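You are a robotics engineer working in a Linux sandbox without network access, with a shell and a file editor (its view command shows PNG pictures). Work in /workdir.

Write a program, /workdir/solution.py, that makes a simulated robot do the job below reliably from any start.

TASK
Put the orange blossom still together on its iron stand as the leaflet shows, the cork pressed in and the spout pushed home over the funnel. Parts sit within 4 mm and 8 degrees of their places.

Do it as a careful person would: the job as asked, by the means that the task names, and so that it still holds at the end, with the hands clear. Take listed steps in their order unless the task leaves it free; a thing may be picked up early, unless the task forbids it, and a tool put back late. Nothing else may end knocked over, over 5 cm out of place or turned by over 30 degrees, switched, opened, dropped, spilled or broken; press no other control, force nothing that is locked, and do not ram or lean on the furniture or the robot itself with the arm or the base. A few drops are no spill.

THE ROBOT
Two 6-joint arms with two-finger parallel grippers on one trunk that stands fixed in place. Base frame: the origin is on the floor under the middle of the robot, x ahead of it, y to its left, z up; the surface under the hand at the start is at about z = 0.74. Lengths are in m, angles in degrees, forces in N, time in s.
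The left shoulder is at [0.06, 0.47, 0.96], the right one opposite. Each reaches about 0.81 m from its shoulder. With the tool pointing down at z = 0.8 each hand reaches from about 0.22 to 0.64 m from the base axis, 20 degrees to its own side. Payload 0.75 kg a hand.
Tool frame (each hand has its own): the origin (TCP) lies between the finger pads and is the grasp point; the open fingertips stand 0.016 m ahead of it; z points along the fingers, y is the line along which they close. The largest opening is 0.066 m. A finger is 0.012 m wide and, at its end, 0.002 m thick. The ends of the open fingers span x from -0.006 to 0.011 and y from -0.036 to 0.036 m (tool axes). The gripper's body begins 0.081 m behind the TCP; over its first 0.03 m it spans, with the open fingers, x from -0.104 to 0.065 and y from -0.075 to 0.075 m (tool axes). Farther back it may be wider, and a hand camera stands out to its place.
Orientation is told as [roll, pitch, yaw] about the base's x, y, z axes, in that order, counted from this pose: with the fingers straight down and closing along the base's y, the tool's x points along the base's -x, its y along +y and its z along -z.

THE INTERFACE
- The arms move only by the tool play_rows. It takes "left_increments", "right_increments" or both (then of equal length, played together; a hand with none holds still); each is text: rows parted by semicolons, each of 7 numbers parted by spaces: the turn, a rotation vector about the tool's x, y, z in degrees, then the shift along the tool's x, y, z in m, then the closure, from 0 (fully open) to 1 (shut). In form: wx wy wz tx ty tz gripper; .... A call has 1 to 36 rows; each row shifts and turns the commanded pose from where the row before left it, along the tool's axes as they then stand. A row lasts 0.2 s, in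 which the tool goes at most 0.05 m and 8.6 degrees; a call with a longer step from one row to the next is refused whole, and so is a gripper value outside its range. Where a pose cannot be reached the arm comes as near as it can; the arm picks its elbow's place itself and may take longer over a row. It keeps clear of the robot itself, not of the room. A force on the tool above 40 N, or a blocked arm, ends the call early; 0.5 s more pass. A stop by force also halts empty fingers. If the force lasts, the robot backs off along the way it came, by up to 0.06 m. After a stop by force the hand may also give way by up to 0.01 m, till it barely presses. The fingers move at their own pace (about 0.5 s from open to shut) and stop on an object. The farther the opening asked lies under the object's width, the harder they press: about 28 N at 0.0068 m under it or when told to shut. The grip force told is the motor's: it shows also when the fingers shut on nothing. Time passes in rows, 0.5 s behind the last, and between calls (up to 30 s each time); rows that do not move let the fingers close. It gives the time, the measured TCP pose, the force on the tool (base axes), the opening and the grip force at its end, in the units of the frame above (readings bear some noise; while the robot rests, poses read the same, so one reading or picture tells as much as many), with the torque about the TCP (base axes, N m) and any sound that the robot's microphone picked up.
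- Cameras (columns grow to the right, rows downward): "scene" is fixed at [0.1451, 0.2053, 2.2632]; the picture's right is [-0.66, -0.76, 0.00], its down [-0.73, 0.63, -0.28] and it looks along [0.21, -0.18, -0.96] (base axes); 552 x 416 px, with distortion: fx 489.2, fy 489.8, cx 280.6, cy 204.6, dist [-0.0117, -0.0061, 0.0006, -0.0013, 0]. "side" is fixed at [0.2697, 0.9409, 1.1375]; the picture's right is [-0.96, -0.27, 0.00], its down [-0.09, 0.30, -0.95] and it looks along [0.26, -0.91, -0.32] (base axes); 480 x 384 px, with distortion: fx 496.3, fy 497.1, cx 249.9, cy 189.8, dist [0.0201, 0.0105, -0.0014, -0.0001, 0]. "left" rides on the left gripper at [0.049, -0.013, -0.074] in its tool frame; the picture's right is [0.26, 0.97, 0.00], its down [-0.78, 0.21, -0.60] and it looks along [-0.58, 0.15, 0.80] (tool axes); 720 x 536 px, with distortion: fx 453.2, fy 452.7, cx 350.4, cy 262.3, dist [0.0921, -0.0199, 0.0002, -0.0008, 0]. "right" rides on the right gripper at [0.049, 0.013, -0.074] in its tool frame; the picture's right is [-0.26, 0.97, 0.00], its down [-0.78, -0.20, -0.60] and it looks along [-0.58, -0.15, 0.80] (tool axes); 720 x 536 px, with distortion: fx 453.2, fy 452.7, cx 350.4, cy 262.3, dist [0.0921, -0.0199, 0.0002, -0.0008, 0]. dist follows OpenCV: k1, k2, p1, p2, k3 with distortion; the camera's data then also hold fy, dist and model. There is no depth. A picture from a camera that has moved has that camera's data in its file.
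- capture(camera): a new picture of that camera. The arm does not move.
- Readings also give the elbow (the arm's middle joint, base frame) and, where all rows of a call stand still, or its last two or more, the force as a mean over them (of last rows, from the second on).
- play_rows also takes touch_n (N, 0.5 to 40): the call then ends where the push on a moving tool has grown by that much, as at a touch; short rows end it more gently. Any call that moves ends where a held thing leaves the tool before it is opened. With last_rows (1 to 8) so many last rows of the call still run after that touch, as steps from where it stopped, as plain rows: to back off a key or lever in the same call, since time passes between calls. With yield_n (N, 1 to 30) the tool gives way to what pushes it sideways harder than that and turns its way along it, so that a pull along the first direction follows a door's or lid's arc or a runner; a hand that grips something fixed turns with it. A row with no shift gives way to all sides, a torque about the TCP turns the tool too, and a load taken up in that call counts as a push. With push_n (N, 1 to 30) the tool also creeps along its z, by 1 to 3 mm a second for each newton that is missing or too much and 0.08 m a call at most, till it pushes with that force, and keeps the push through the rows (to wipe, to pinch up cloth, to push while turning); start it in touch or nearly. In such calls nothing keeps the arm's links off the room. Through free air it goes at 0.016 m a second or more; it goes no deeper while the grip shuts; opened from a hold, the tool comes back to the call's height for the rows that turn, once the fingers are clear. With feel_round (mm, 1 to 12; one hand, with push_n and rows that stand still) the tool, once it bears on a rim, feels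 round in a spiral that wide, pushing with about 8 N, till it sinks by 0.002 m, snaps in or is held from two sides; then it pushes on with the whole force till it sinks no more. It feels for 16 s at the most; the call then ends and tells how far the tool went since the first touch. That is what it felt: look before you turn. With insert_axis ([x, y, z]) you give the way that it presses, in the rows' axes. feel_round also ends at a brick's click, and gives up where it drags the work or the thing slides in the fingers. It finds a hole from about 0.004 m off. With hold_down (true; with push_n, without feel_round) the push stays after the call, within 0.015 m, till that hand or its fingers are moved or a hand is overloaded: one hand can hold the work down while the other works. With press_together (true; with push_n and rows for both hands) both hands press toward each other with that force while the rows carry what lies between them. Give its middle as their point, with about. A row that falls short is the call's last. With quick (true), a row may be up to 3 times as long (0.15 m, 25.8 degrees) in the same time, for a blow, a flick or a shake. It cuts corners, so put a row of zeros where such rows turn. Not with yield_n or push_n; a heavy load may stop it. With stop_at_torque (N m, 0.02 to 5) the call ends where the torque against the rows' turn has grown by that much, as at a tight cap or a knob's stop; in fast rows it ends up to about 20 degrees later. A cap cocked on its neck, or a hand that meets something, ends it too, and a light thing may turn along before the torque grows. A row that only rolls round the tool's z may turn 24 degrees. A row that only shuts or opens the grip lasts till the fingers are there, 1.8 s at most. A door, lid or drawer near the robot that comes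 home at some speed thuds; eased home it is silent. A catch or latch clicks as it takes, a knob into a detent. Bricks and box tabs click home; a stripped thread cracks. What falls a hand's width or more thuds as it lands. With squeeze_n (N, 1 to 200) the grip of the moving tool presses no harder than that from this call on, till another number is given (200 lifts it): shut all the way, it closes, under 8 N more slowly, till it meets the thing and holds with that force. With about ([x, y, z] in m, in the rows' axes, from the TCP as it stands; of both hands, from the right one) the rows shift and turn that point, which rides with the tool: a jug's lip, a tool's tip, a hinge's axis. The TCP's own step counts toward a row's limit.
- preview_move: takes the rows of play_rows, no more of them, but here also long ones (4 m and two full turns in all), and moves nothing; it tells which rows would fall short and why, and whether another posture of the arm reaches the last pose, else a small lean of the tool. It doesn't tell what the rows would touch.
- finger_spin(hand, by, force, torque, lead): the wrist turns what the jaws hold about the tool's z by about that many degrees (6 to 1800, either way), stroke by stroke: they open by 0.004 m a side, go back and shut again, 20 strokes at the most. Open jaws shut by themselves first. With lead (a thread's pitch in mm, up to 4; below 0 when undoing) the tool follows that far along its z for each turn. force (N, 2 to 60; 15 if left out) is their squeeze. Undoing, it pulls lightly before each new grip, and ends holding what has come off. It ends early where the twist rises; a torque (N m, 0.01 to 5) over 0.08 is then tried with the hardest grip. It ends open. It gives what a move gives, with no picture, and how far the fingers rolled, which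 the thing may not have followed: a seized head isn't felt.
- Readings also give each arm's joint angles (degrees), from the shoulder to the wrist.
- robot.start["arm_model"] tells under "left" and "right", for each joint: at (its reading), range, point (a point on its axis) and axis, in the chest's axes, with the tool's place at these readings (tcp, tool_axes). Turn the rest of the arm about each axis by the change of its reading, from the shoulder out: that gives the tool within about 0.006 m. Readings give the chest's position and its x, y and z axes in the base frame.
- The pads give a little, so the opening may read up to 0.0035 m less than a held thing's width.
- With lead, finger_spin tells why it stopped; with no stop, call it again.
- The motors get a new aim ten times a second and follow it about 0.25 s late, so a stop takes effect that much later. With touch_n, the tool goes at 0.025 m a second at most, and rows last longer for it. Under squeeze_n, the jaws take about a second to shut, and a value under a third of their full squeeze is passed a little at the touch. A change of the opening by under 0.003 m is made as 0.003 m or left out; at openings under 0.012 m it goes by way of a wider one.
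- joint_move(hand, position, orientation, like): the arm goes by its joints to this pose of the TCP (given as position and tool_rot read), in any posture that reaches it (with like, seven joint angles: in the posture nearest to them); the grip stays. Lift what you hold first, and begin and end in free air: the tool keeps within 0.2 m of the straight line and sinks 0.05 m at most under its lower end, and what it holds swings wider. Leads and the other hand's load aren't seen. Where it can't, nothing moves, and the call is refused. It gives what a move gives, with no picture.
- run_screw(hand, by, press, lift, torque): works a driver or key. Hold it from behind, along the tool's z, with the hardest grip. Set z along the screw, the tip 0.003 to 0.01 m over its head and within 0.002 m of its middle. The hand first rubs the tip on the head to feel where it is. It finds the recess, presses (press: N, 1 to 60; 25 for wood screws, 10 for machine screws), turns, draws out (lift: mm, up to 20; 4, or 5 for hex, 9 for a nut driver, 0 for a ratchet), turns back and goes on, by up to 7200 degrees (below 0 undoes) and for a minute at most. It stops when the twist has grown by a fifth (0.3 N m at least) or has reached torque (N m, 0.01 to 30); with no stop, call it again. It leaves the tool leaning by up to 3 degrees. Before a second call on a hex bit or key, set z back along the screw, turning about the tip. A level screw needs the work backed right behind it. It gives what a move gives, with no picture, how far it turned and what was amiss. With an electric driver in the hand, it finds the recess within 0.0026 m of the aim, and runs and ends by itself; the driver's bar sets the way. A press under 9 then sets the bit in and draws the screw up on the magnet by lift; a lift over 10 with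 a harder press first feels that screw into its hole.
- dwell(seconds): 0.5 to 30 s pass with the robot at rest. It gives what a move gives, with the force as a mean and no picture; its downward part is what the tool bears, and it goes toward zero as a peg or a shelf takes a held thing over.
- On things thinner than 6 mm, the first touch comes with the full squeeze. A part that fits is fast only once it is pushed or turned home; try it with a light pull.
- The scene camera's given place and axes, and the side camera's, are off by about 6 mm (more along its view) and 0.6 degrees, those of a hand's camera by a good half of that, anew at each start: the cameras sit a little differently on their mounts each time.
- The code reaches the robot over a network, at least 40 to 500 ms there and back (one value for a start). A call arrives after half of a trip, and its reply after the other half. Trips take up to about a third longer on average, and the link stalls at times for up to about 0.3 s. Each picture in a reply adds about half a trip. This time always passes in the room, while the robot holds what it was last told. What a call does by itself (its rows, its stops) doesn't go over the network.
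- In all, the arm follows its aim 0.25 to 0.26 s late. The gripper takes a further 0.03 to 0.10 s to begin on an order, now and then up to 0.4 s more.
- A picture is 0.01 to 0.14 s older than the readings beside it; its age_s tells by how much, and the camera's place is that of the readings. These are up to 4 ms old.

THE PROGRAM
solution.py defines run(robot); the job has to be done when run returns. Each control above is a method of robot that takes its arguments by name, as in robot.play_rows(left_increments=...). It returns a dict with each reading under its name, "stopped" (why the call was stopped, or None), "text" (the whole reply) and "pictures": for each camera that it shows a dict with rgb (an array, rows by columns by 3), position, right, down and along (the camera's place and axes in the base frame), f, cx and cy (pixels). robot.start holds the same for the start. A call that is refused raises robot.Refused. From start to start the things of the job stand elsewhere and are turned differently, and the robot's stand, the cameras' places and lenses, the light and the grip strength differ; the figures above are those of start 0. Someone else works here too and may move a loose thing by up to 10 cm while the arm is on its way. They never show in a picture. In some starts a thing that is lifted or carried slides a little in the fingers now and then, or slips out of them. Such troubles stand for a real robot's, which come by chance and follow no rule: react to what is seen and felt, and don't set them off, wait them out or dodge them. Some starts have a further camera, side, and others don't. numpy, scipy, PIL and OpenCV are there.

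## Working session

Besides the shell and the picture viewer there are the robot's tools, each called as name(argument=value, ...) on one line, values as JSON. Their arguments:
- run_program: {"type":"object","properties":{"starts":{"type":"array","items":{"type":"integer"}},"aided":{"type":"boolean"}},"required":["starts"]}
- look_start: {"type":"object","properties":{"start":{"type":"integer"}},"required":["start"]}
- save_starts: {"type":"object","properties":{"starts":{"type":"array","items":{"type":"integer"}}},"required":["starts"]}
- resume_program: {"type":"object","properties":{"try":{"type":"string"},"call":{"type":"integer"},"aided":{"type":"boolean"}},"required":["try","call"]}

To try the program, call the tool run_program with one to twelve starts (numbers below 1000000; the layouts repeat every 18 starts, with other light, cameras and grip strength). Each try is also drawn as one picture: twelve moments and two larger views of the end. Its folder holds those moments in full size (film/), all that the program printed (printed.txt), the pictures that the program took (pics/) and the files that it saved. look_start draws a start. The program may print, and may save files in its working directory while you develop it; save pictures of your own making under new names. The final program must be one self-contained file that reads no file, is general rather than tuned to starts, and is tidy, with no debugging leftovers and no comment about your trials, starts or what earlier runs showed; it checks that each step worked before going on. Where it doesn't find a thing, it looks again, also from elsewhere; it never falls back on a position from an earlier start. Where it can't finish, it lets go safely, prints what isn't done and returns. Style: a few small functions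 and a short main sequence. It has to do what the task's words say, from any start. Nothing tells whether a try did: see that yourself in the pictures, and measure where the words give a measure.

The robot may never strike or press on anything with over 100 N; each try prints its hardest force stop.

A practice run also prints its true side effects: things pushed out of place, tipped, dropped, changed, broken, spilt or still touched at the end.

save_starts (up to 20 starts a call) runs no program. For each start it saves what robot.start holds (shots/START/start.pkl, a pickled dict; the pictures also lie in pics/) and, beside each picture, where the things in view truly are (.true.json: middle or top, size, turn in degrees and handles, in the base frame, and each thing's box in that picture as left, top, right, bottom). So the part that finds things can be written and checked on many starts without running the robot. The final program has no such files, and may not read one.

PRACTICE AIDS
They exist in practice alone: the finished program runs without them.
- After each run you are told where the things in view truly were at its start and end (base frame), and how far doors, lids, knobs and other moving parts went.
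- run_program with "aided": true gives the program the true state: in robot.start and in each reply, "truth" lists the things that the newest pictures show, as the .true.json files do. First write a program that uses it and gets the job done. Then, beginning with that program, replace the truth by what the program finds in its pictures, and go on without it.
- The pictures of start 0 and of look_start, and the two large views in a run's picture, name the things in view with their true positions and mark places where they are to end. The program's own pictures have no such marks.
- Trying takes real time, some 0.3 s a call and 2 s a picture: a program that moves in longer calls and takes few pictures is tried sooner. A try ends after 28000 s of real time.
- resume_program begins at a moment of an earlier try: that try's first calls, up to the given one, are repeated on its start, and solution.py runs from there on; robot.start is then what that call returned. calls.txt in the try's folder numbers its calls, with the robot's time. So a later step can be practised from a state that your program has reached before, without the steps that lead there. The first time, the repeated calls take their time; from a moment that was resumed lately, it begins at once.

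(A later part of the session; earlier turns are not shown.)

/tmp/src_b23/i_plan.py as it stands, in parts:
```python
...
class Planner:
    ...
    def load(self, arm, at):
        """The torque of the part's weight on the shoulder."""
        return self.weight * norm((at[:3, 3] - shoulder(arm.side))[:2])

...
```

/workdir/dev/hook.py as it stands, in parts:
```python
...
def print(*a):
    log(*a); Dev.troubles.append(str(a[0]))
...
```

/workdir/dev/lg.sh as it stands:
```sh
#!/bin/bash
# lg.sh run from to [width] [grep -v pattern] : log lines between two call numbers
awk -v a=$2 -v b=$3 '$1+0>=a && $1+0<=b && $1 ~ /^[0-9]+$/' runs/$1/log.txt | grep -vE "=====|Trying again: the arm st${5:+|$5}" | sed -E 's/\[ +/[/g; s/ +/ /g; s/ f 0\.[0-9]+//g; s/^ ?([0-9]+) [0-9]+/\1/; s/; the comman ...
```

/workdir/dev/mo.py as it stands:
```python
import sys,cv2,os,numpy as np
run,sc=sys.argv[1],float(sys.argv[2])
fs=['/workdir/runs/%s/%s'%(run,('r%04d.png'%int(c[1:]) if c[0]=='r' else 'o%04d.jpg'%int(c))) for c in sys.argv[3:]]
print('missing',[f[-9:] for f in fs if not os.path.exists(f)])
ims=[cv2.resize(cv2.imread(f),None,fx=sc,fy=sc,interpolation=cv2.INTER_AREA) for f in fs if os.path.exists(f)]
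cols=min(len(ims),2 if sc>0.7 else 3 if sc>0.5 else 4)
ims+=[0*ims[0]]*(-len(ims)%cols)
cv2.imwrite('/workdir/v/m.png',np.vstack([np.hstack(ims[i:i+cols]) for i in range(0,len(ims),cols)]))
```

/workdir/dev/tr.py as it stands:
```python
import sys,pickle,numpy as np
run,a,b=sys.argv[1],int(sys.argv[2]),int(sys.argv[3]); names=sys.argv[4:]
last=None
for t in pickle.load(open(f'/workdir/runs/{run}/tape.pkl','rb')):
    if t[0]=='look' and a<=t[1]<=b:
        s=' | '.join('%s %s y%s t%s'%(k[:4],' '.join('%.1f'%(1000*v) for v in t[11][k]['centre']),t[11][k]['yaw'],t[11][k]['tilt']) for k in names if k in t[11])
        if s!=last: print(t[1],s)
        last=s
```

```bash
cd /workdir; bash dev/lg.sh 025_start59 433 476 230 "go " | grep "look r"; python3 dev/tr.py 025_start59 433 480 cooler | tail -12; python3 dev/mo.py 025_start59 0.6 444 448 449 455 462 468; python3 - <<'E'
import pickle
for t in pickle.load(open('/workdir/runs/025_start55/tape.pkl','rb')):
    if t[0]=='reply' and t[1] in (349,350): print({k:v for k,v in t[4].items() if 'left' not in k or 'pos' in k})
E
```

```text
436 look r cork 0.70 coole 0.81 | err [-1. -3.5 -1.8] tilt 0.8/0.0 rel [-0.6 0.2 -0.7] off [0.1 2.2 48.7] pad [-3.7 1.7 -3.1 -0.6 -0.5 -1.4]
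441 look r cork 0.59 coole 0.58 | err [-0.3 -2.6 -0.6] tilt 1.4/1.0 rel [-0.3 -0. -0.4] off [-0.6 -0.1 28.9] pad [-5. 1.7 -4. -0.1 0.8 -2.6]
444 look r cork 0.23 coole 0.62 | err [-0.2 -3.2 -2.7] tilt 1.6/0.0 rel [-0.1 0.1 -2.7] off [-0.4 1.1 14.8] pad [-6.1 1.7 -5.1 0.8 1.4 -3.8]
449 look r coole 0.65 cork 0.25 pan 0.38 | err [0.8 -2.8 -2.6] tilt 0.7/2.0 rel [0.3 4.3 -1.9] off [1.1 4.8 -0.1] pad [-7.2 1.6 -1.6 1.2 1.1 -4.3]
455 look r coole 0.68 cork 0.43 pan 0.50 | err [0.5 -2.6 -1.6] tilt 1.3/3.0 rel [0.8 3.1 -0.2] off [0.8 3.9 1.2] pad [-6.6 1.4 -1.5 0.4 0.7 -3.3]
462 look r coole 0.67 cork 0.33 pan 0.39 | err [-0.7 -2.2 -2.5] tilt 1.4/1.0 rel [-0.2 3.6 -0.5] off [0.9 3.9 0.1] pad [-7. 1.6 -1.7 1. 0.8 -4.2]
468 look r coole 0.63 cork 0.39 pan 0.73 | err [-0.6 -2.1 -2.6] tilt 2.5/3.0 rel [5.4 5.7 -1.1] off [6.3 6.7 0.3] pad [-7.4 1.6 -1.3 1.1 1.7 -4.4]
475 look r coole 0.64 cork 0.43 pan 0.76 | err [-0.7 -1.1 -1. ] tilt 3.2/3.0 rel [2.6 9.8 2.9] off [3.5 9. 3. ] pad [-7.4 0.9 -0. 1.3 2.2 -4.3]
435 cool 490.0 -31.0 947.0 y60.0 t0
448 cool 489.0 -32.0 947.0 y60.0 t0
454 cool 487.0 -36.0 948.0 y60.0 t0
455 cool 486.0 -36.0 948.0 y61.0 t0
461 cool 483.0 -39.0 949.0 y62.0 t1
467 cool 481.0 -43.0 949.0 y63.0 t3
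468 cool 480.0 -43.0 949.0 y64.0 t3
474 cool 476.0 -50.0 951.0 y62.0 t5
missing []
{'stopped': None, 'clock': 859.4, 'left_position': [0.3575, -0.0299, 0.9662], 'right_position': [0.4707, -0.0394, 0.8896], 'right_tool_rot': [-0.2, -22.4, -2.8], 'right_contact_force': [1.3, 1.5, 0.1], 'right_torque': [-0.13, 0.08, -0.05], 'right_finger_gap': 0.0208, 'right_gripper_force': 26.1, 'right_joint angles': [52.4, 45.0, 0.0, 55.7, -19.8, 67.5, 60.9], 'right_elbow': [0.215, -0.269, 1.13], "right joints allow a turn about the tool's z of": [110.0, 0.0], 'chest position': [-0.0001, -0.0001, 0.96], 'chest axes': [[1.0, 0.0, 0.0], [0.0, 1.0, 0.0], [0.0, 0.0, 1.0]]}
{'stopped': None, 'clock': 860.4, 'left_position': [0.3576, -0.0299, 0.9661], 'right_position': [0.4708, -0.0395, 0.8896], 'right_tool_rot': [-0.2, -22.4, -2.8], 'right_contact_force': [-1.0, -1.0, 0.0], 'right_torque': [-0.05, 0.06, -0.02], 'right_finger_gap': 0.0208, 'right_gripper_force': 25.9, 'right_joint angles': [52.4, 45.0, 0.0, 55.7, -19.8, 67.5, 60.9], 'right_elbow': [0.215, -0.269, 1.13], 'right hand out of reach, approached as far as the arm can': 'row 2 (row 2: the arm would meet the other arm; short by 0.003 m and 0.0 degrees)', "right joints allow a turn about the tool's z of": [110.0, 0.0], 'chest position': [-0.0001, -0.0001, 0.96], 'chest axes': [[1.0, 0.0, 0.0], [0.0, 1.0, 0.0], [0.0, 0.0, 1.0]]}
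```

View /workdir/v/m.png

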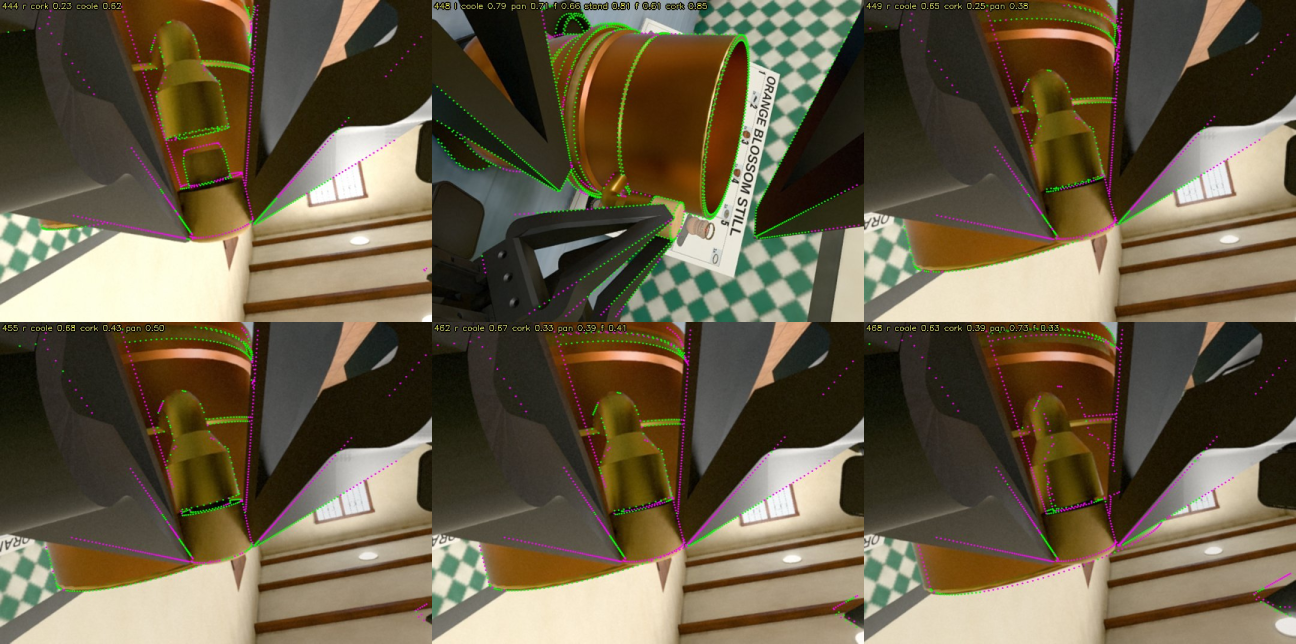

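```bash
cd /workdir; wc -l src/*.py; cat src/a_head.py src/b_shape.py src/c1_parts.py src/d_things.py
```

```text
   120 src/a_head.py
   160 src/b_shape.py
    76 src/c0_kin.py
    98 src/c1_parts.py
   136 src/d_things.py
   216 src/e_view.py
   135 src/f_arm.py
   214 src/g_bench.py
   161 src/h_find.py
   202 src/i_plan.py
   147 src/j_hands.py
   242 src/k_seat.py
   175 src/l_stand.py
   120 src/m_main.py
  2202 total
"""Puts the orange blossom still together on its iron stand, in the leaflet's order."""
import itertools
from collections import namedtuple

import cv2
import numpy as np
from scipy.spatial import ConvexHull, cKDTree
from scipy.spatial.distance import cdist
from scipy.spatial.transform import Rotation

TABLE = 0.74
UP = np.array([0.0, 0.0, 1.0])


class Trouble(Exception):
    """A step did not go as it should."""


class Failure(Exception):
    """A step went wrong too often to try it again."""


# ---------------------------------------------------------------- poses (4 x 4 matrices; m, degrees)

def unit(v):
    v = np.asarray(v, float)
    return v / (np.linalg.norm(v, axis=-1, keepdims=True) + 1e-12)


def norm(v):
    return float(np.linalg.norm(v))


def wrap(degrees):
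    return (degrees + 180) % 360 - 180


def pose(p=(0, 0, 0), R=np.eye(3)):
    """A pose, or an array of them."""
    T = np.zeros(np.broadcast_shapes(np.shape(p)[:-1], R.shape[:-2]) + (4, 4))
    T[..., :3, :3], T[..., :3, 3], T[..., 3, 3] = R, p, 1
    return T


def turn(axis, degrees):
    """The pose that turns about the x, y or z axis (0, 1, 2)."""
    c, s = np.cos(np.radians(degrees)), np.sin(np.radians(degrees))
    i, j = (axis + 1) % 3, (axis + 2) % 3
    T = pose(np.zeros(np.shape(degrees) + (3,)))
    T[..., i, i], T[..., i, j], T[..., j, i], T[..., j, j] = c, -s, s, c
    return T


def inv(T):
    return np.linalg.inv(T)


def apply(T, points):
    points = np.asarray(points, float)
    return points @ np.swapaxes(T[..., :3, :3], -1, -2) + (T[..., None, :3, 3] if T.ndim > 2 else T[:3, 3])


def shifted(T, by):
    return pose(T[..., :3, 3] + by, T[..., :3, :3])


def nudged(T, step):
    """T shifted by step[:3] and turned about its own origin by the rotation vector step[3:]."""
    return pose(T[:3, 3] + step[:3], cv2.Rodrigues(np.asarray(step[3:], float))[0] @ T[:3, :3])


def change(A, B):
    """The step that nudges pose A into pose B."""
    return np.r_[B[:3, 3] - A[:3, 3], Rotation.from_matrix(B[:3, :3] @ A[:3, :3].T).as_rotvec()]


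def heading(v):
    return float(np.degrees(np.arctan2(v[1], v[0])))


def level(degrees):
    return turn(2, degrees)[:3, 0]


def angle(a, b):
    return float(np.degrees(np.arccos(np.clip(unit(a) @ unit(b), -1, 1))))


def between(A, B, shares):
    """Poses on the straight way from A to B."""
    steps = np.outer(shares, change(A, B))
    return pose(A[:3, 3] + steps[:, :3], Rotation.from_rotvec(steps[:, 3:]).as_matrix() @ A[:3, :3])


def pointing(azimuth, tilt, spin=0):
    """A tool that leans from straight down towards the azimuth, its camera on the lower side unless spun."""
    return turn(2, azimuth) @ turn(1, 180 - np.asarray(tilt, float)) @ turn(2, spin)


def grid(*values):
    """All combinations of the values, as one array for each."""
    return [g.ravel() for g in np.meshgrid(*values, indexing="ij")]


def distinct(*columns):
    """The numbers of the rows that don't repeat an earlier one."""
    return np.sort(np.unique(np.c_[*columns], axis=0, return_index=True)[1])


def mm(x, y, z):
    return pose(np.stack(np.broadcast_arrays(x, y, z), -1) / 1000)


def frame(z, x=(1, 0, 0), p=(0, 0, 0)):
    """A pose with the given z axis, its x axis as near to x as can be."""
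    z = unit(z)
    y = np.cross(z, x)
    y = unit(y if norm(y) > 1e-6 else np.cross(z, (0, 1, 0)))
    return pose(p, np.c_[np.cross(y, z), y, z])


# ---------------------------------------------------------------- shapes

BACKGROUND, COPPER, BRASS, CORK, WOOD, IRON, TIN, GLASS, HAND, UNKNOWN = range(10)
# How each material differs from the table in redness, warmth and darkness: just across its outline, and all over.
LOOKS = np.array([[0, 0, 0], [.28, .46, 0], [.14, .44, 0], [.15, .31, 0], [.21, .28, .15],
                  [.04, .08, .6], [.05, .1, 0], [-.03, -.05, .03], [.03, .06, .65], [0, 0, 0]])
FILLS = np.array([[0, 0, .03], [.34, .66, .45], [.2, .57, .3], [.16, .35, .1], [.23, .34, .4],
                  [.12, .29, .8], [.06, .12, .08], [-.08, -.09, .2]])
Lathe = namedtuple("Lathe", "profile stuff at")
Prism = namedtuple("Prism", "bottom top stuff")


def lathe(profile, stuff, at=(0, 0, 0), axis=(0, 0, 1)):
    """A turned piece; its profile (radius, height in mm) runs outward, up and back in."""
    return Lathe(np.array(profile, float) / 1000, stuff, frame(axis, p=np.array(at) / 1000))


def band(radius, height, thick):
    ring = [(radius - 1, height - thick / 2), (radius + .3, height - thick / 2), (radius + .3, height + thick / 2),
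            (radius - 1, height + thick / 2)]
    return lathe(ring, BRASS)


def pipe(points, radius, stuff):
    """A bent tube through the points (mm)."""
    points = np.array(points, float)
    return [lathe([(radius, -.3), (radius, norm(b - a) + .3)], stuff, a, b - a) for a, b in zip(points, points[1:])]


def prism(outline, low, high, stuff):
    """A convex slab over an anticlockwise outline (mm)."""
    bottom, top = (np.c_[outline, np.full(len(outline), z)] / 1000 for z in (low, high))
    return Prism(bottom, top, stuff)


def rounded(corners, radius):
    """The outline that runs round anticlockwise corners at a distance."""
    corners = np.array(corners, float)
    outward = [heading(b - a) - 90 for a, b in zip(np.roll(corners, 1, 0), corners)]
    return np.array([c + radius * level(t)[:2] for c, a, b in zip(corners, outward, np.roll(outward, -1))
                     for t in np.linspace(a, a + (b - a) % 360, 5)])


def thinned(points, apart):
    return points[np.unique(np.round(points / apart), axis=0, return_index=True)[1]]


def filled(outline, steps):
    """An outline and ever smaller copies of it, which cover what lies inside."""
    middle = outline.mean(0)
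    return np.vstack([middle + share * (outline - middle) for share in np.arange(1, steps + 1) / steps])


def skin(piece):
    """Points all over a turned piece."""
    line = np.vstack([np.linspace(a, b, 2 + int(norm(b - a) / 0.005)) for a, b in zip(piece.profile, piece.profile[1:])])
    phi, i = grid(np.linspace(0, 2 * np.pi, 120), range(len(line)))
    return apply(piece.at, np.c_[line[i, 0] * np.cos(phi), line[i, 0] * np.sin(phi), line[i, 1]])


class Shape:
    """Turned pieces and convex slabs, which can be hit by rays and tell where their edges show."""

    def __init__(self, *pieces):
        self.lathes = [p for p in pieces if isinstance(p, Lathe)]
        self.prisms = [p for p in pieces if isinstance(p, Prism)]
        self.planes = []
        ridges = [np.vstack(list(self._ridges(p))) for p in self.prisms]
        self.seams = np.vstack([s for p in self.lathes for s in self._circles(p)] + ridges)
        faces = [filled(s[s[:, 2] > s[:, 2].max() - 1e-4, :3], 6) for s in ridges]
        self.skin = thinned(np.vstack([self.seams[:, :3], *map(skin, self.lathes), *faces]), 0.003)
        self.middle = (self.seams[:, :3].min(0) + self.seams[:, :3].max(0)) / 2
        self.radius = np.linalg.norm(self.seams[:, :3] - self.middle, axis=1).max() + 0.001

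    @staticmethod
    def _seam(points, tangents, before, after, convex):
        """Rows of: point, tangent, the normals on both sides, convex or not, number along the seam."""
        n = len(points)
        return np.c_[points, *(np.broadcast_to(v, (n, 3)) for v in (tangents, before, after)),
                     np.full(n, convex), np.arange(n)]

    def _circles(self, piece):
        steps = unit(np.diff(piece.profile, axis=0))
        for i, (r, z) in enumerate(piece.profile):
            a, b = steps[max(i - 1, 0)], steps[min(i, len(steps) - 1)]
            if r > 1e-4:
                phi = np.linspace(0, 2 * np.pi, int(2000 * np.pi * r), endpoint=False)
                out = np.c_[np.cos(phi), np.sin(phi), 0 * phi] @ piece.at[:3, :3].T
                axis = piece.at[:3, 2]
                yield self._seam(piece.at[:3, 3] + r * out + z * axis, np.cross(axis, out), a[1] * out - a[0] * axis,
                                 b[1] * out - b[0] * axis, a[0] * b[1] >= a[1] * b[0])

    def _ridges(self, piece):
        bottom, top = piece.bottom, piece.top
        following = np.roll(np.arange(len(top)), -1)
        sides = unit(np.cross(bottom[following] - bottom, top - bottom))
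        up = unit(np.cross(top[1] - top[0], top[2] - top[1]))
        normals = np.vstack([sides, up, -up])
        self.planes.append((normals, (normals * np.vstack([bottom, top[0], bottom[0]])).sum(1)))
        for i, j in enumerate(following):
            for a, b, m, n in ((bottom[i], bottom[j], sides[i], -up), (top[i], top[j], sides[i], up),
                               (bottom[j], top[j], sides[i], sides[j])):
                count = max(1, int(1000 * norm(b - a)))
                yield self._seam(a + np.outer((np.arange(count) + .5) / count, b - a), unit(b - a), m, n, True)

    def edges(self, eye, stride):
        """Outlines and creases as seen from eye, stride mm apart: points, tangents and outward directions."""
        s = self.seams[(self.seams[:, 13] + stride // 2) % stride == 0]
        front = [((eye - s[:, :3]) * s[:, k:k + 3]).sum(1) > 0 for k in (6, 9)]
        crease = (s[:, 6:9] * s[:, 9:12]).sum(1) < 0.6
        s = s[(front[0] != front[1]) & (s[:, 12] > 0) | front[0] & front[1] & crease]
        found = [np.c_[s[:, :6], unit(s[:, 6:9] + s[:, 9:12])]]
        for piece in self.lathes:
            x, y, z = apply(inv(piece.at), eye)
            for a, b in zip(piece.profile, piece.profile[1:]):
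                dr, dz = unit(b - a)
                cosine = (dz * a[0] + dr * (z - a[1])) / (dz * np.hypot(x, y) + 1e-12)
                count = round(1000 * norm(b - a) / stride)
                if dz > 0.02 and abs(cosine) < 1 and count:
                    line = a + np.outer((np.arange(count) + .5) / count, b - a)
                    for phi in np.arctan2(y, x) + np.arccos(cosine) * np.array([1, -1]):
                        plane = np.array([piece.at[:3, :2] @ [np.cos(phi), np.sin(phi)], piece.at[:3, 2]])
                        ways = np.r_[[dr, dz] @ plane, [dz, -dr] @ plane]
                        found.append(np.c_[piece.at[:3, 3] + line @ plane, np.tile(ways, (count, 1))])
        return np.vstack(found)

    def cast(self, eye, rays):
        """How far each unit ray from eye runs till it hits, and the material there."""
        far, stuff = np.full(len(rays), np.inf), np.zeros(len(rays), int)
        offset = self.middle - eye
        near = np.flatnonzero(offset @ offset - np.maximum(rays @ offset, 0) ** 2 < self.radius ** 2)
        if len(near):
            hits = [(self._hit_lathe(p, eye, rays[near]), p.stuff) for p in self.lathes]
            hits += [(self._hit_prism(*planes, eye, rays[near]), p.stuff) for p, planes in zip(self.prisms, self.planes)]
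            depths = np.array([h[0] for h in hits])
            far[near] = depths.min(0)
            stuff[near] = np.array([h[1] for h in hits])[depths.argmin(0)]
        return far, stuff

    @staticmethod
    def _hit_lathe(piece, eye, rays):
        o, d = apply(inv(piece.at), eye), (rays @ piece.at[:3, :3]).T[:, :, None]
        (r0, z0), (r1, z1) = piece.profile[:-1].T, piece.profile[1:].T
        z1 = np.where(abs(z1 - z0) < 1e-6, z0 + 1e-6, z1)
        slope = (r1 - r0) / (z1 - z0)
        r, dr = r0 + slope * (o[2] - z0), slope * d[2]
        a, b, c = d[0] ** 2 + d[1] ** 2 - dr ** 2, o[0] * d[0] + o[1] * d[1] - r * dr, o[0] ** 2 + o[1] ** 2 - r ** 2
        with np.errstate(all="ignore"):
            t = (-b + np.sqrt(b * b - a * c) * np.array([-1, 1])[:, None, None]) / a
            share = (o[2] + t * d[2] - z0) / (z1 - z0)
            return np.where((t > 0.005) & (share >= 0) & (share <= 1), t, np.inf).min((0, 2))

    @staticmethod
    def _hit_prism(normals, offsets, eye, rays):
        rate = rays @ normals.T + 1e-12
        t = (offsets - normals @ eye) / rate
        enter, leave = np.where(rate < 0, t, 0).max(1), np.where(rate > 0, t, np.inf).min(1)
        return np.where(enter < leave, enter, np.inf)



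# ---------------------------------------------------------------- the things on the table (mm)

# Grips are tool poses in a part's frame, on a place of the given width. Rests are the ways in which it
# can lie on the table, the usual one first. Its seat is its pose on its support, reached from the entry.
Kind = namedtuple("Kind", "shape rests grips width support seat entry", defaults=[None] * 5)
PAD = mm(3, 0, 8)
SEATS = (-60, 90)
CUP = (-86.2, 0, 80)


def grips(radius, heights, tilts, back=0, inward=0, rise=0):
    """Grips all round a part's axis that close along its radius, and rise by so many mm for each degree of tilt."""
    around, height, tilt, way, spin = grid(range(0, 360, 10), heights, tilts, (90, -90) if radius else (90,), (0, 180))
    ahead = np.sign(radius * way) * (tilt / 26) ** 3   # a leaning finger overlaps a wall behind its tip
    pinch = turn(2, around) @ mm(radius, ahead, height + rise * tilt) @ turn(1, inward)
    return pinch @ pointing(way, tilt, spin) @ mm(0, 0, -back) @ inv(PAD)


def sleeve_grips():
    side, roll, tilt, spin = grid((90, -90), (-30, -15, 0, 15, 30), range(-30, 61, 10), (0, 180))
    return mm(24, 0, 0) @ turn(0, side + roll) @ pointing(180, tilt, spin) @ mm(0, 0, -4) @ inv(PAD)


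def knob(low, high, top, stuff):
    return lathe([(7, low), (7, high)], stuff), lathe([(0, high), (10.7, high), (10.7, top - 1.5), (9.2, top), (0, top)], BRASS)


def seat_ring(x, outer, inner):
    profile = [(outer + .5, 4.4), (outer, 4.4), (outer, 16.8), (inner, 16.8), (inner - 2.2, 11.8), (inner - 2.2, 4.4), (inner - 2.7, 4.4)]
    return lathe(profile, IRON, (x, 0, 0))


def block(half, height):
    square = half * np.array([(-1, -1), (1, -1), (1, 1), (-1, 1)])
    return Shape(prism(square, 0, height, WOOD), lathe([(8, height), (8, height + .1), (7.9, height + .1), (7.9, height)], WOOD))


UPRIGHT = pose()
STEEP = (20, 30, 40, 50, 60)
KINDS = {
    "stand": Kind(
        Shape(prism(rounded([(-100.5, -33.9), (100.5, -17.5), (100.5, 17.5), (-100.5, 33.9)], 29.5), 0, 4.4, IRON),
              seat_ring(SEATS[0], 56.1, 53.1), seat_ring(SEATS[1], 33.5, 31)),
        [UPRIGHT], np.vstack([mm(x, 0, 0) @ grips(r, [16.5], STEEP) for x, r in zip(SEATS, (54, 32))]), 5),
    "boiler": Kind(
        Shape(lathe([(0, 0), (47.9, 0), (47.9, 14), (58.4, 25), (68.4, 39.5), (70.5, 54.8), (65.3, 71.5), (56.3, 83.6),
                     (56.1, 100), (52.9, 100), (52.9, 90)], COPPER)),
        [UPRIGHT], grips(54.5, [91], STEEP, rise=0.1), 3.2, "stand", mm(SEATS[0], 0, 4.9), mm(0, 0, 12)),
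    "pan": Kind(
        Shape(lathe([(48.3, 0), (50, 0), (50, 12), (59, 12), (64.7, 22), (64.7, 64.4), (72.7, 65), (72.7, 73), (72, 73), (70.2, 69),
                     (61, 69), (61, 16), (48.2, 16), (48.2, 0), (48.3, 0)], COPPER), band(64.7, 45.9, 2.5)),
        [UPRIGHT], grips(66.85, [67], (0, 10, 20, 30), -16, 15), 12.4, "boiler", mm(0, 0, 88), mm(0, 0, 12)),
    "sieve": Kind(
        Shape(lathe([(0, 0), (55.4, 0), (55.4, 3.4), (0, 3.4)], TIN), *knob(3.4, 16.7, 31, BRASS)),
        [UPRIGHT], grips(0, [26], (0, 10, 20, 25, 30, 35)), 21.4, "pan", mm(0, 0, 16), mm(0, 0, 57)),
    "ring": Kind(
        Shape(lathe([(61, 0), (68, 0), (68, 10), (60.2, 10), (60.2, 0), (61, 0)], CORK)),
        [UPRIGHT], grips(64.1, [14.5], STEEP), 7.8, "pan", mm(0, 0, 69), mm(0, 0, 4)),
    "cooler": Kind(
        Shape(lathe([(0, 0), (57.1, 0), (58.3, 5.6), (58.3, 16.9), (68.9, 16.9), (68.9, 21.5), (66.1, 24.1), (66.1, 105),
                     (62.9, 105), (62.9, 30)], COPPER), band(66.1, 50.1, 2),
              lathe([(8.8, 64), (8.8, 70), (4.7, 70), (4.7, 104), (3.7, 106), (0, 106)], BRASS, (0, 0, 31.9), (1, 0, 0)),
              *pipe([(-65, 0, 47), (-80.2, 0, 47), (-84.4, 0, 48.8), (-86.2, 0, 53), (-86.2, 0, 61)], 5.9, BRASS),
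              lathe([(5.9, -20), (10.4, -15), (10.4, 0), (7.3, 0), (7.3, -15), (0, -15)], BRASS, CUP)),
        [UPRIGHT], grips(64.5, [86], STEEP, rise=0.2), 3.2, "pan", mm(0, 0, 62.1), mm(0, 0, 17)),
    "cork": Kind(
        Shape(lathe([(0, 0), (5.8, 0), (7, 3.5), (7, 11.4), (11, 11.4), (11, 27), (0, 27)], CORK)),
        [mm(0, 0, 27) @ turn(0, 180), mm(0, 0, 11) @ turn(1, 90) @ mm(0, 0, -16)],
        grips(0, [15, 19], (30, 45, 60, 75, 90, 105, 120, 128, 135, 143, 150), 3), 22, "cooler", mm(*CUP) @ mm(0, 0, -10.2), mm(0, 0, 10.2)),
    "lid": Kind(
        Shape(lathe([(0, 0), (58.8, 0), (58.8, 7.1), (68, 7.1), (68, 8.8), (46, 17.4), (20, 22), (0, 24)], COPPER),
              *knob(23, 35.6, 50, COPPER)),
        [UPRIGHT], grips(0, [45], (10, *STEEP)), 21.2, "cooler", mm(0, 0, 98), mm(0, 0, 7)),
    "bottle": Kind(
        Shape(lathe([(0, 0), (26.8, 0), (26.8, 59.8), (21.8, 73.7), (11.4, 83.6), (11.4, 104), (7.8, 104), (7.8, 83.6)], GLASS)),
        [UPRIGHT, mm(0, 0, 26.8) @ turn(1, 90) @ mm(0, 0, -50)], grips(0, [94], range(10, 81, 10)), 22.8,
        "stand", mm(SEATS[1], 0, 4.9), mm(0, 0, 12)),
    "funnel": Kind(
        Shape(lathe([(0, 0), (5.6, 0), (7, 4.1), (7, 12.7), (25.5, 35.7), (25.5, 46), (24.2, 46), (24.2, 37), (4.8, 19.7)], TIN),
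              lathe([(4.8, 19), (4.8, 19.7), (0, 19.7)], GLASS)),   # the throat shows what lies under it
        [UPRIGHT, mm(0, 0, 18.8) @ turn(1, 62) @ mm(0, 0, -28)], grips(0, [41], range(10, 81, 10)), 51,
        "bottle", mm(0, 0, 86), mm(0, 0, 18)),
    "spout": Kind(
        Shape(lathe([(0, 30), (6.5, 30), (6.5, 0), (8.5, 0), (8.5, 36.6), (5, 43)], BRASS, axis=(1, 0, 0)),
              *pipe([(43, 0, 0), (65.4, 0, 0), (70.8, 0, -1.1), (75.5, 0, -4.2), (78.6, 0, -8.8), (79.7, 0, -14.3)], 5, COPPER),
              lathe([(5, 14.3), (5, 27), (0, 27)], COPPER, (79.7, 0, 0), (0, 0, -1))),
        [mm(0, 0, 8.2) @ turn(0, side) @ mm(-43, 0, 5) for side in (90, -90)], sleeve_grips(), 17,
        "cooler", mm(70, 0, 31.9), mm(36, 0, 0)),
    "cork block": Kind(block(22, 18), [UPRIGHT]),
    "funnel block": Kind(block(25, 22), [UPRIGHT]),
}
ORDER = ("boiler", "pan", "sieve", "ring", "cooler", "cork", "lid", "bottle", "funnel", "spout")
LEFT_OF_STILL = ORDER[-3:]
BLOCKS = ("cork block", "funnel block")
OBLONG = ("stand", "spout", *BLOCKS)
WEIGHTS = {"cooler": 4.5, "boiler": 2.5, "pan": 2.2}   # N; the others are light


# ---------------------------------------------------------------- poses that are known only so well

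def spread(shift, degrees):
    """Standard deviations of a pose: mm along and degrees about three axes."""
    return np.r_[np.broadcast_to(shift, 3) / 1000, np.radians(np.broadcast_to(degrees, 3))]


class Doubt:
    """The joint covariance of all things' poses, six states for each: a Kalman filter's memory."""

    def __init__(self):
        self.P, self.things = np.zeros((0, 0)), []

    def add(self, thing):
        self.things.append(thing)
        self.P = np.pad(self.P, (0, 6))
        return slice(len(self.P) - 6, len(self.P))

    def correct(self, step):
        for thing in self.things:
            if step[thing.slot].any():
                thing.correct(step[thing.slot])

    def save(self):
        return self.P.copy(), [(thing.parent, thing.local) for thing in self.things]

    def restore(self, saved):
        self.P = saved[0].copy()
        for thing, (parent, local) in zip(self.things, saved[1]):
            thing.parent, thing.local = parent, local


class Thing:
    """A pose that rides on its parent's, or lies in the room, perhaps with a shape."""

    round = False   # whether it looks the same however it is turned about its z axis

    def __init__(self, doubt, parent=None, local=UPRIGHT, unsure=0, shape=None):
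        self.doubt, self.shape, self.slot = doubt, shape, doubt.add(self)
        self.put(parent, local, unsure)

    def put(self, parent, local, unsure):
        self.parent, self.local = parent, local
        self.loosen(unsure, kept=0)

    def loosen(self, unsure, kept=1):
        P = self.doubt.P
        P[self.slot] *= kept
        P[:, self.slot] *= kept
        P[self.slot, self.slot] += np.diag(np.broadcast_to(unsure, 6) ** 2)

    def correct(self, step):
        self.local = nudged(self.local, step)

    @property
    def at(self):
        return self.parent.at @ self.local if self.parent else self.local

    def own_slopes(self):
        return np.kron(np.eye(2), self.parent.at[:3, :3]) if self.parent else np.eye(6)

    def slopes(self):
        """How each state of the filter nudges this pose."""
        J = np.zeros((6, len(self.doubt.P)))
        if self.parent:
            J = self.parent.slopes()
            J[:3] += np.cross(J[3:].T, self.at[:3, 3] - self.parent.at[:3, 3]).T
        J[:, self.slot] = self.own_slopes()
        return J

    def cast(self, eye, rays):
        at = self.at
        return self.shape.cast(apply(inv(at), eye), rays @ at[:3, :3])


class Joints(Thing):
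    """An arm's joints; what is unsure is how far their true angles lie off the readings."""

    def __init__(self, doubt, side):
        self.side, self.read, self.known = side, np.zeros(6), (None, None)
        super().__init__(doubt, Thing(doubt, unsure=spread(3.5, 0.1)), np.zeros(6), np.radians([1, 1, 1, 2.2, 2.2, 2.2]))

    def correct(self, step):
        self.local = self.local + np.degrees(step)

    @property
    def angles(self):
        return self.read + self.local

    def geometry(self):
        angles = self.angles
        if not np.array_equal(angles, self.known[0]):
            self.known = angles, (links(self.side, angles)[6], joint_slopes(self.side, angles))
        return self.known[1]

    @property
    def at(self):
        return self.parent.at @ self.geometry()[0]

    def own_slopes(self):
        return self.geometry()[1]


class Part(Thing):
    """A thing on the table. It is lost while its place is not known, and may lie askew once it has fallen."""

    def __init__(self, doubt, name):
        self.name, self.kind, self.lost, self.fallen = name, KINDS[name], True, False
        self.round = name not in (*OBLONG, "cooler")
        super().__init__(doubt, shape=self.kind.shape, local=pose((0, 0, -1)))

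    def skin(self):
        return apply(self.at, self.shape.skin)

    def freedom(self):
        """How far it may shift unseen: anyhow if it is held or has fallen, else only sideways."""
        steady = not self.fallen and (self.parent is None or isinstance(self.parent, Part))
        return spread((3, 3, 0), (0, 0, 2)) if steady else spread(3, 2)

    def middle(self):
        return apply(self.at, self.shape.middle)


class Balls:
    """Rows of x, y, z and radius that can hide things from a camera."""

    def __init__(self, balls):
        self.balls = balls

    def cast(self, eye, rays):
        offset = self.balls[:, :3] - eye
        along = rays @ offset.T
        hit = (along > 0) & ((offset * offset).sum(1) - along * along < self.balls[:, 3] ** 2)
        return np.where(hit, along - self.balls[:, 3], np.inf).min(1), np.full(len(rays), UNKNOWN)
```

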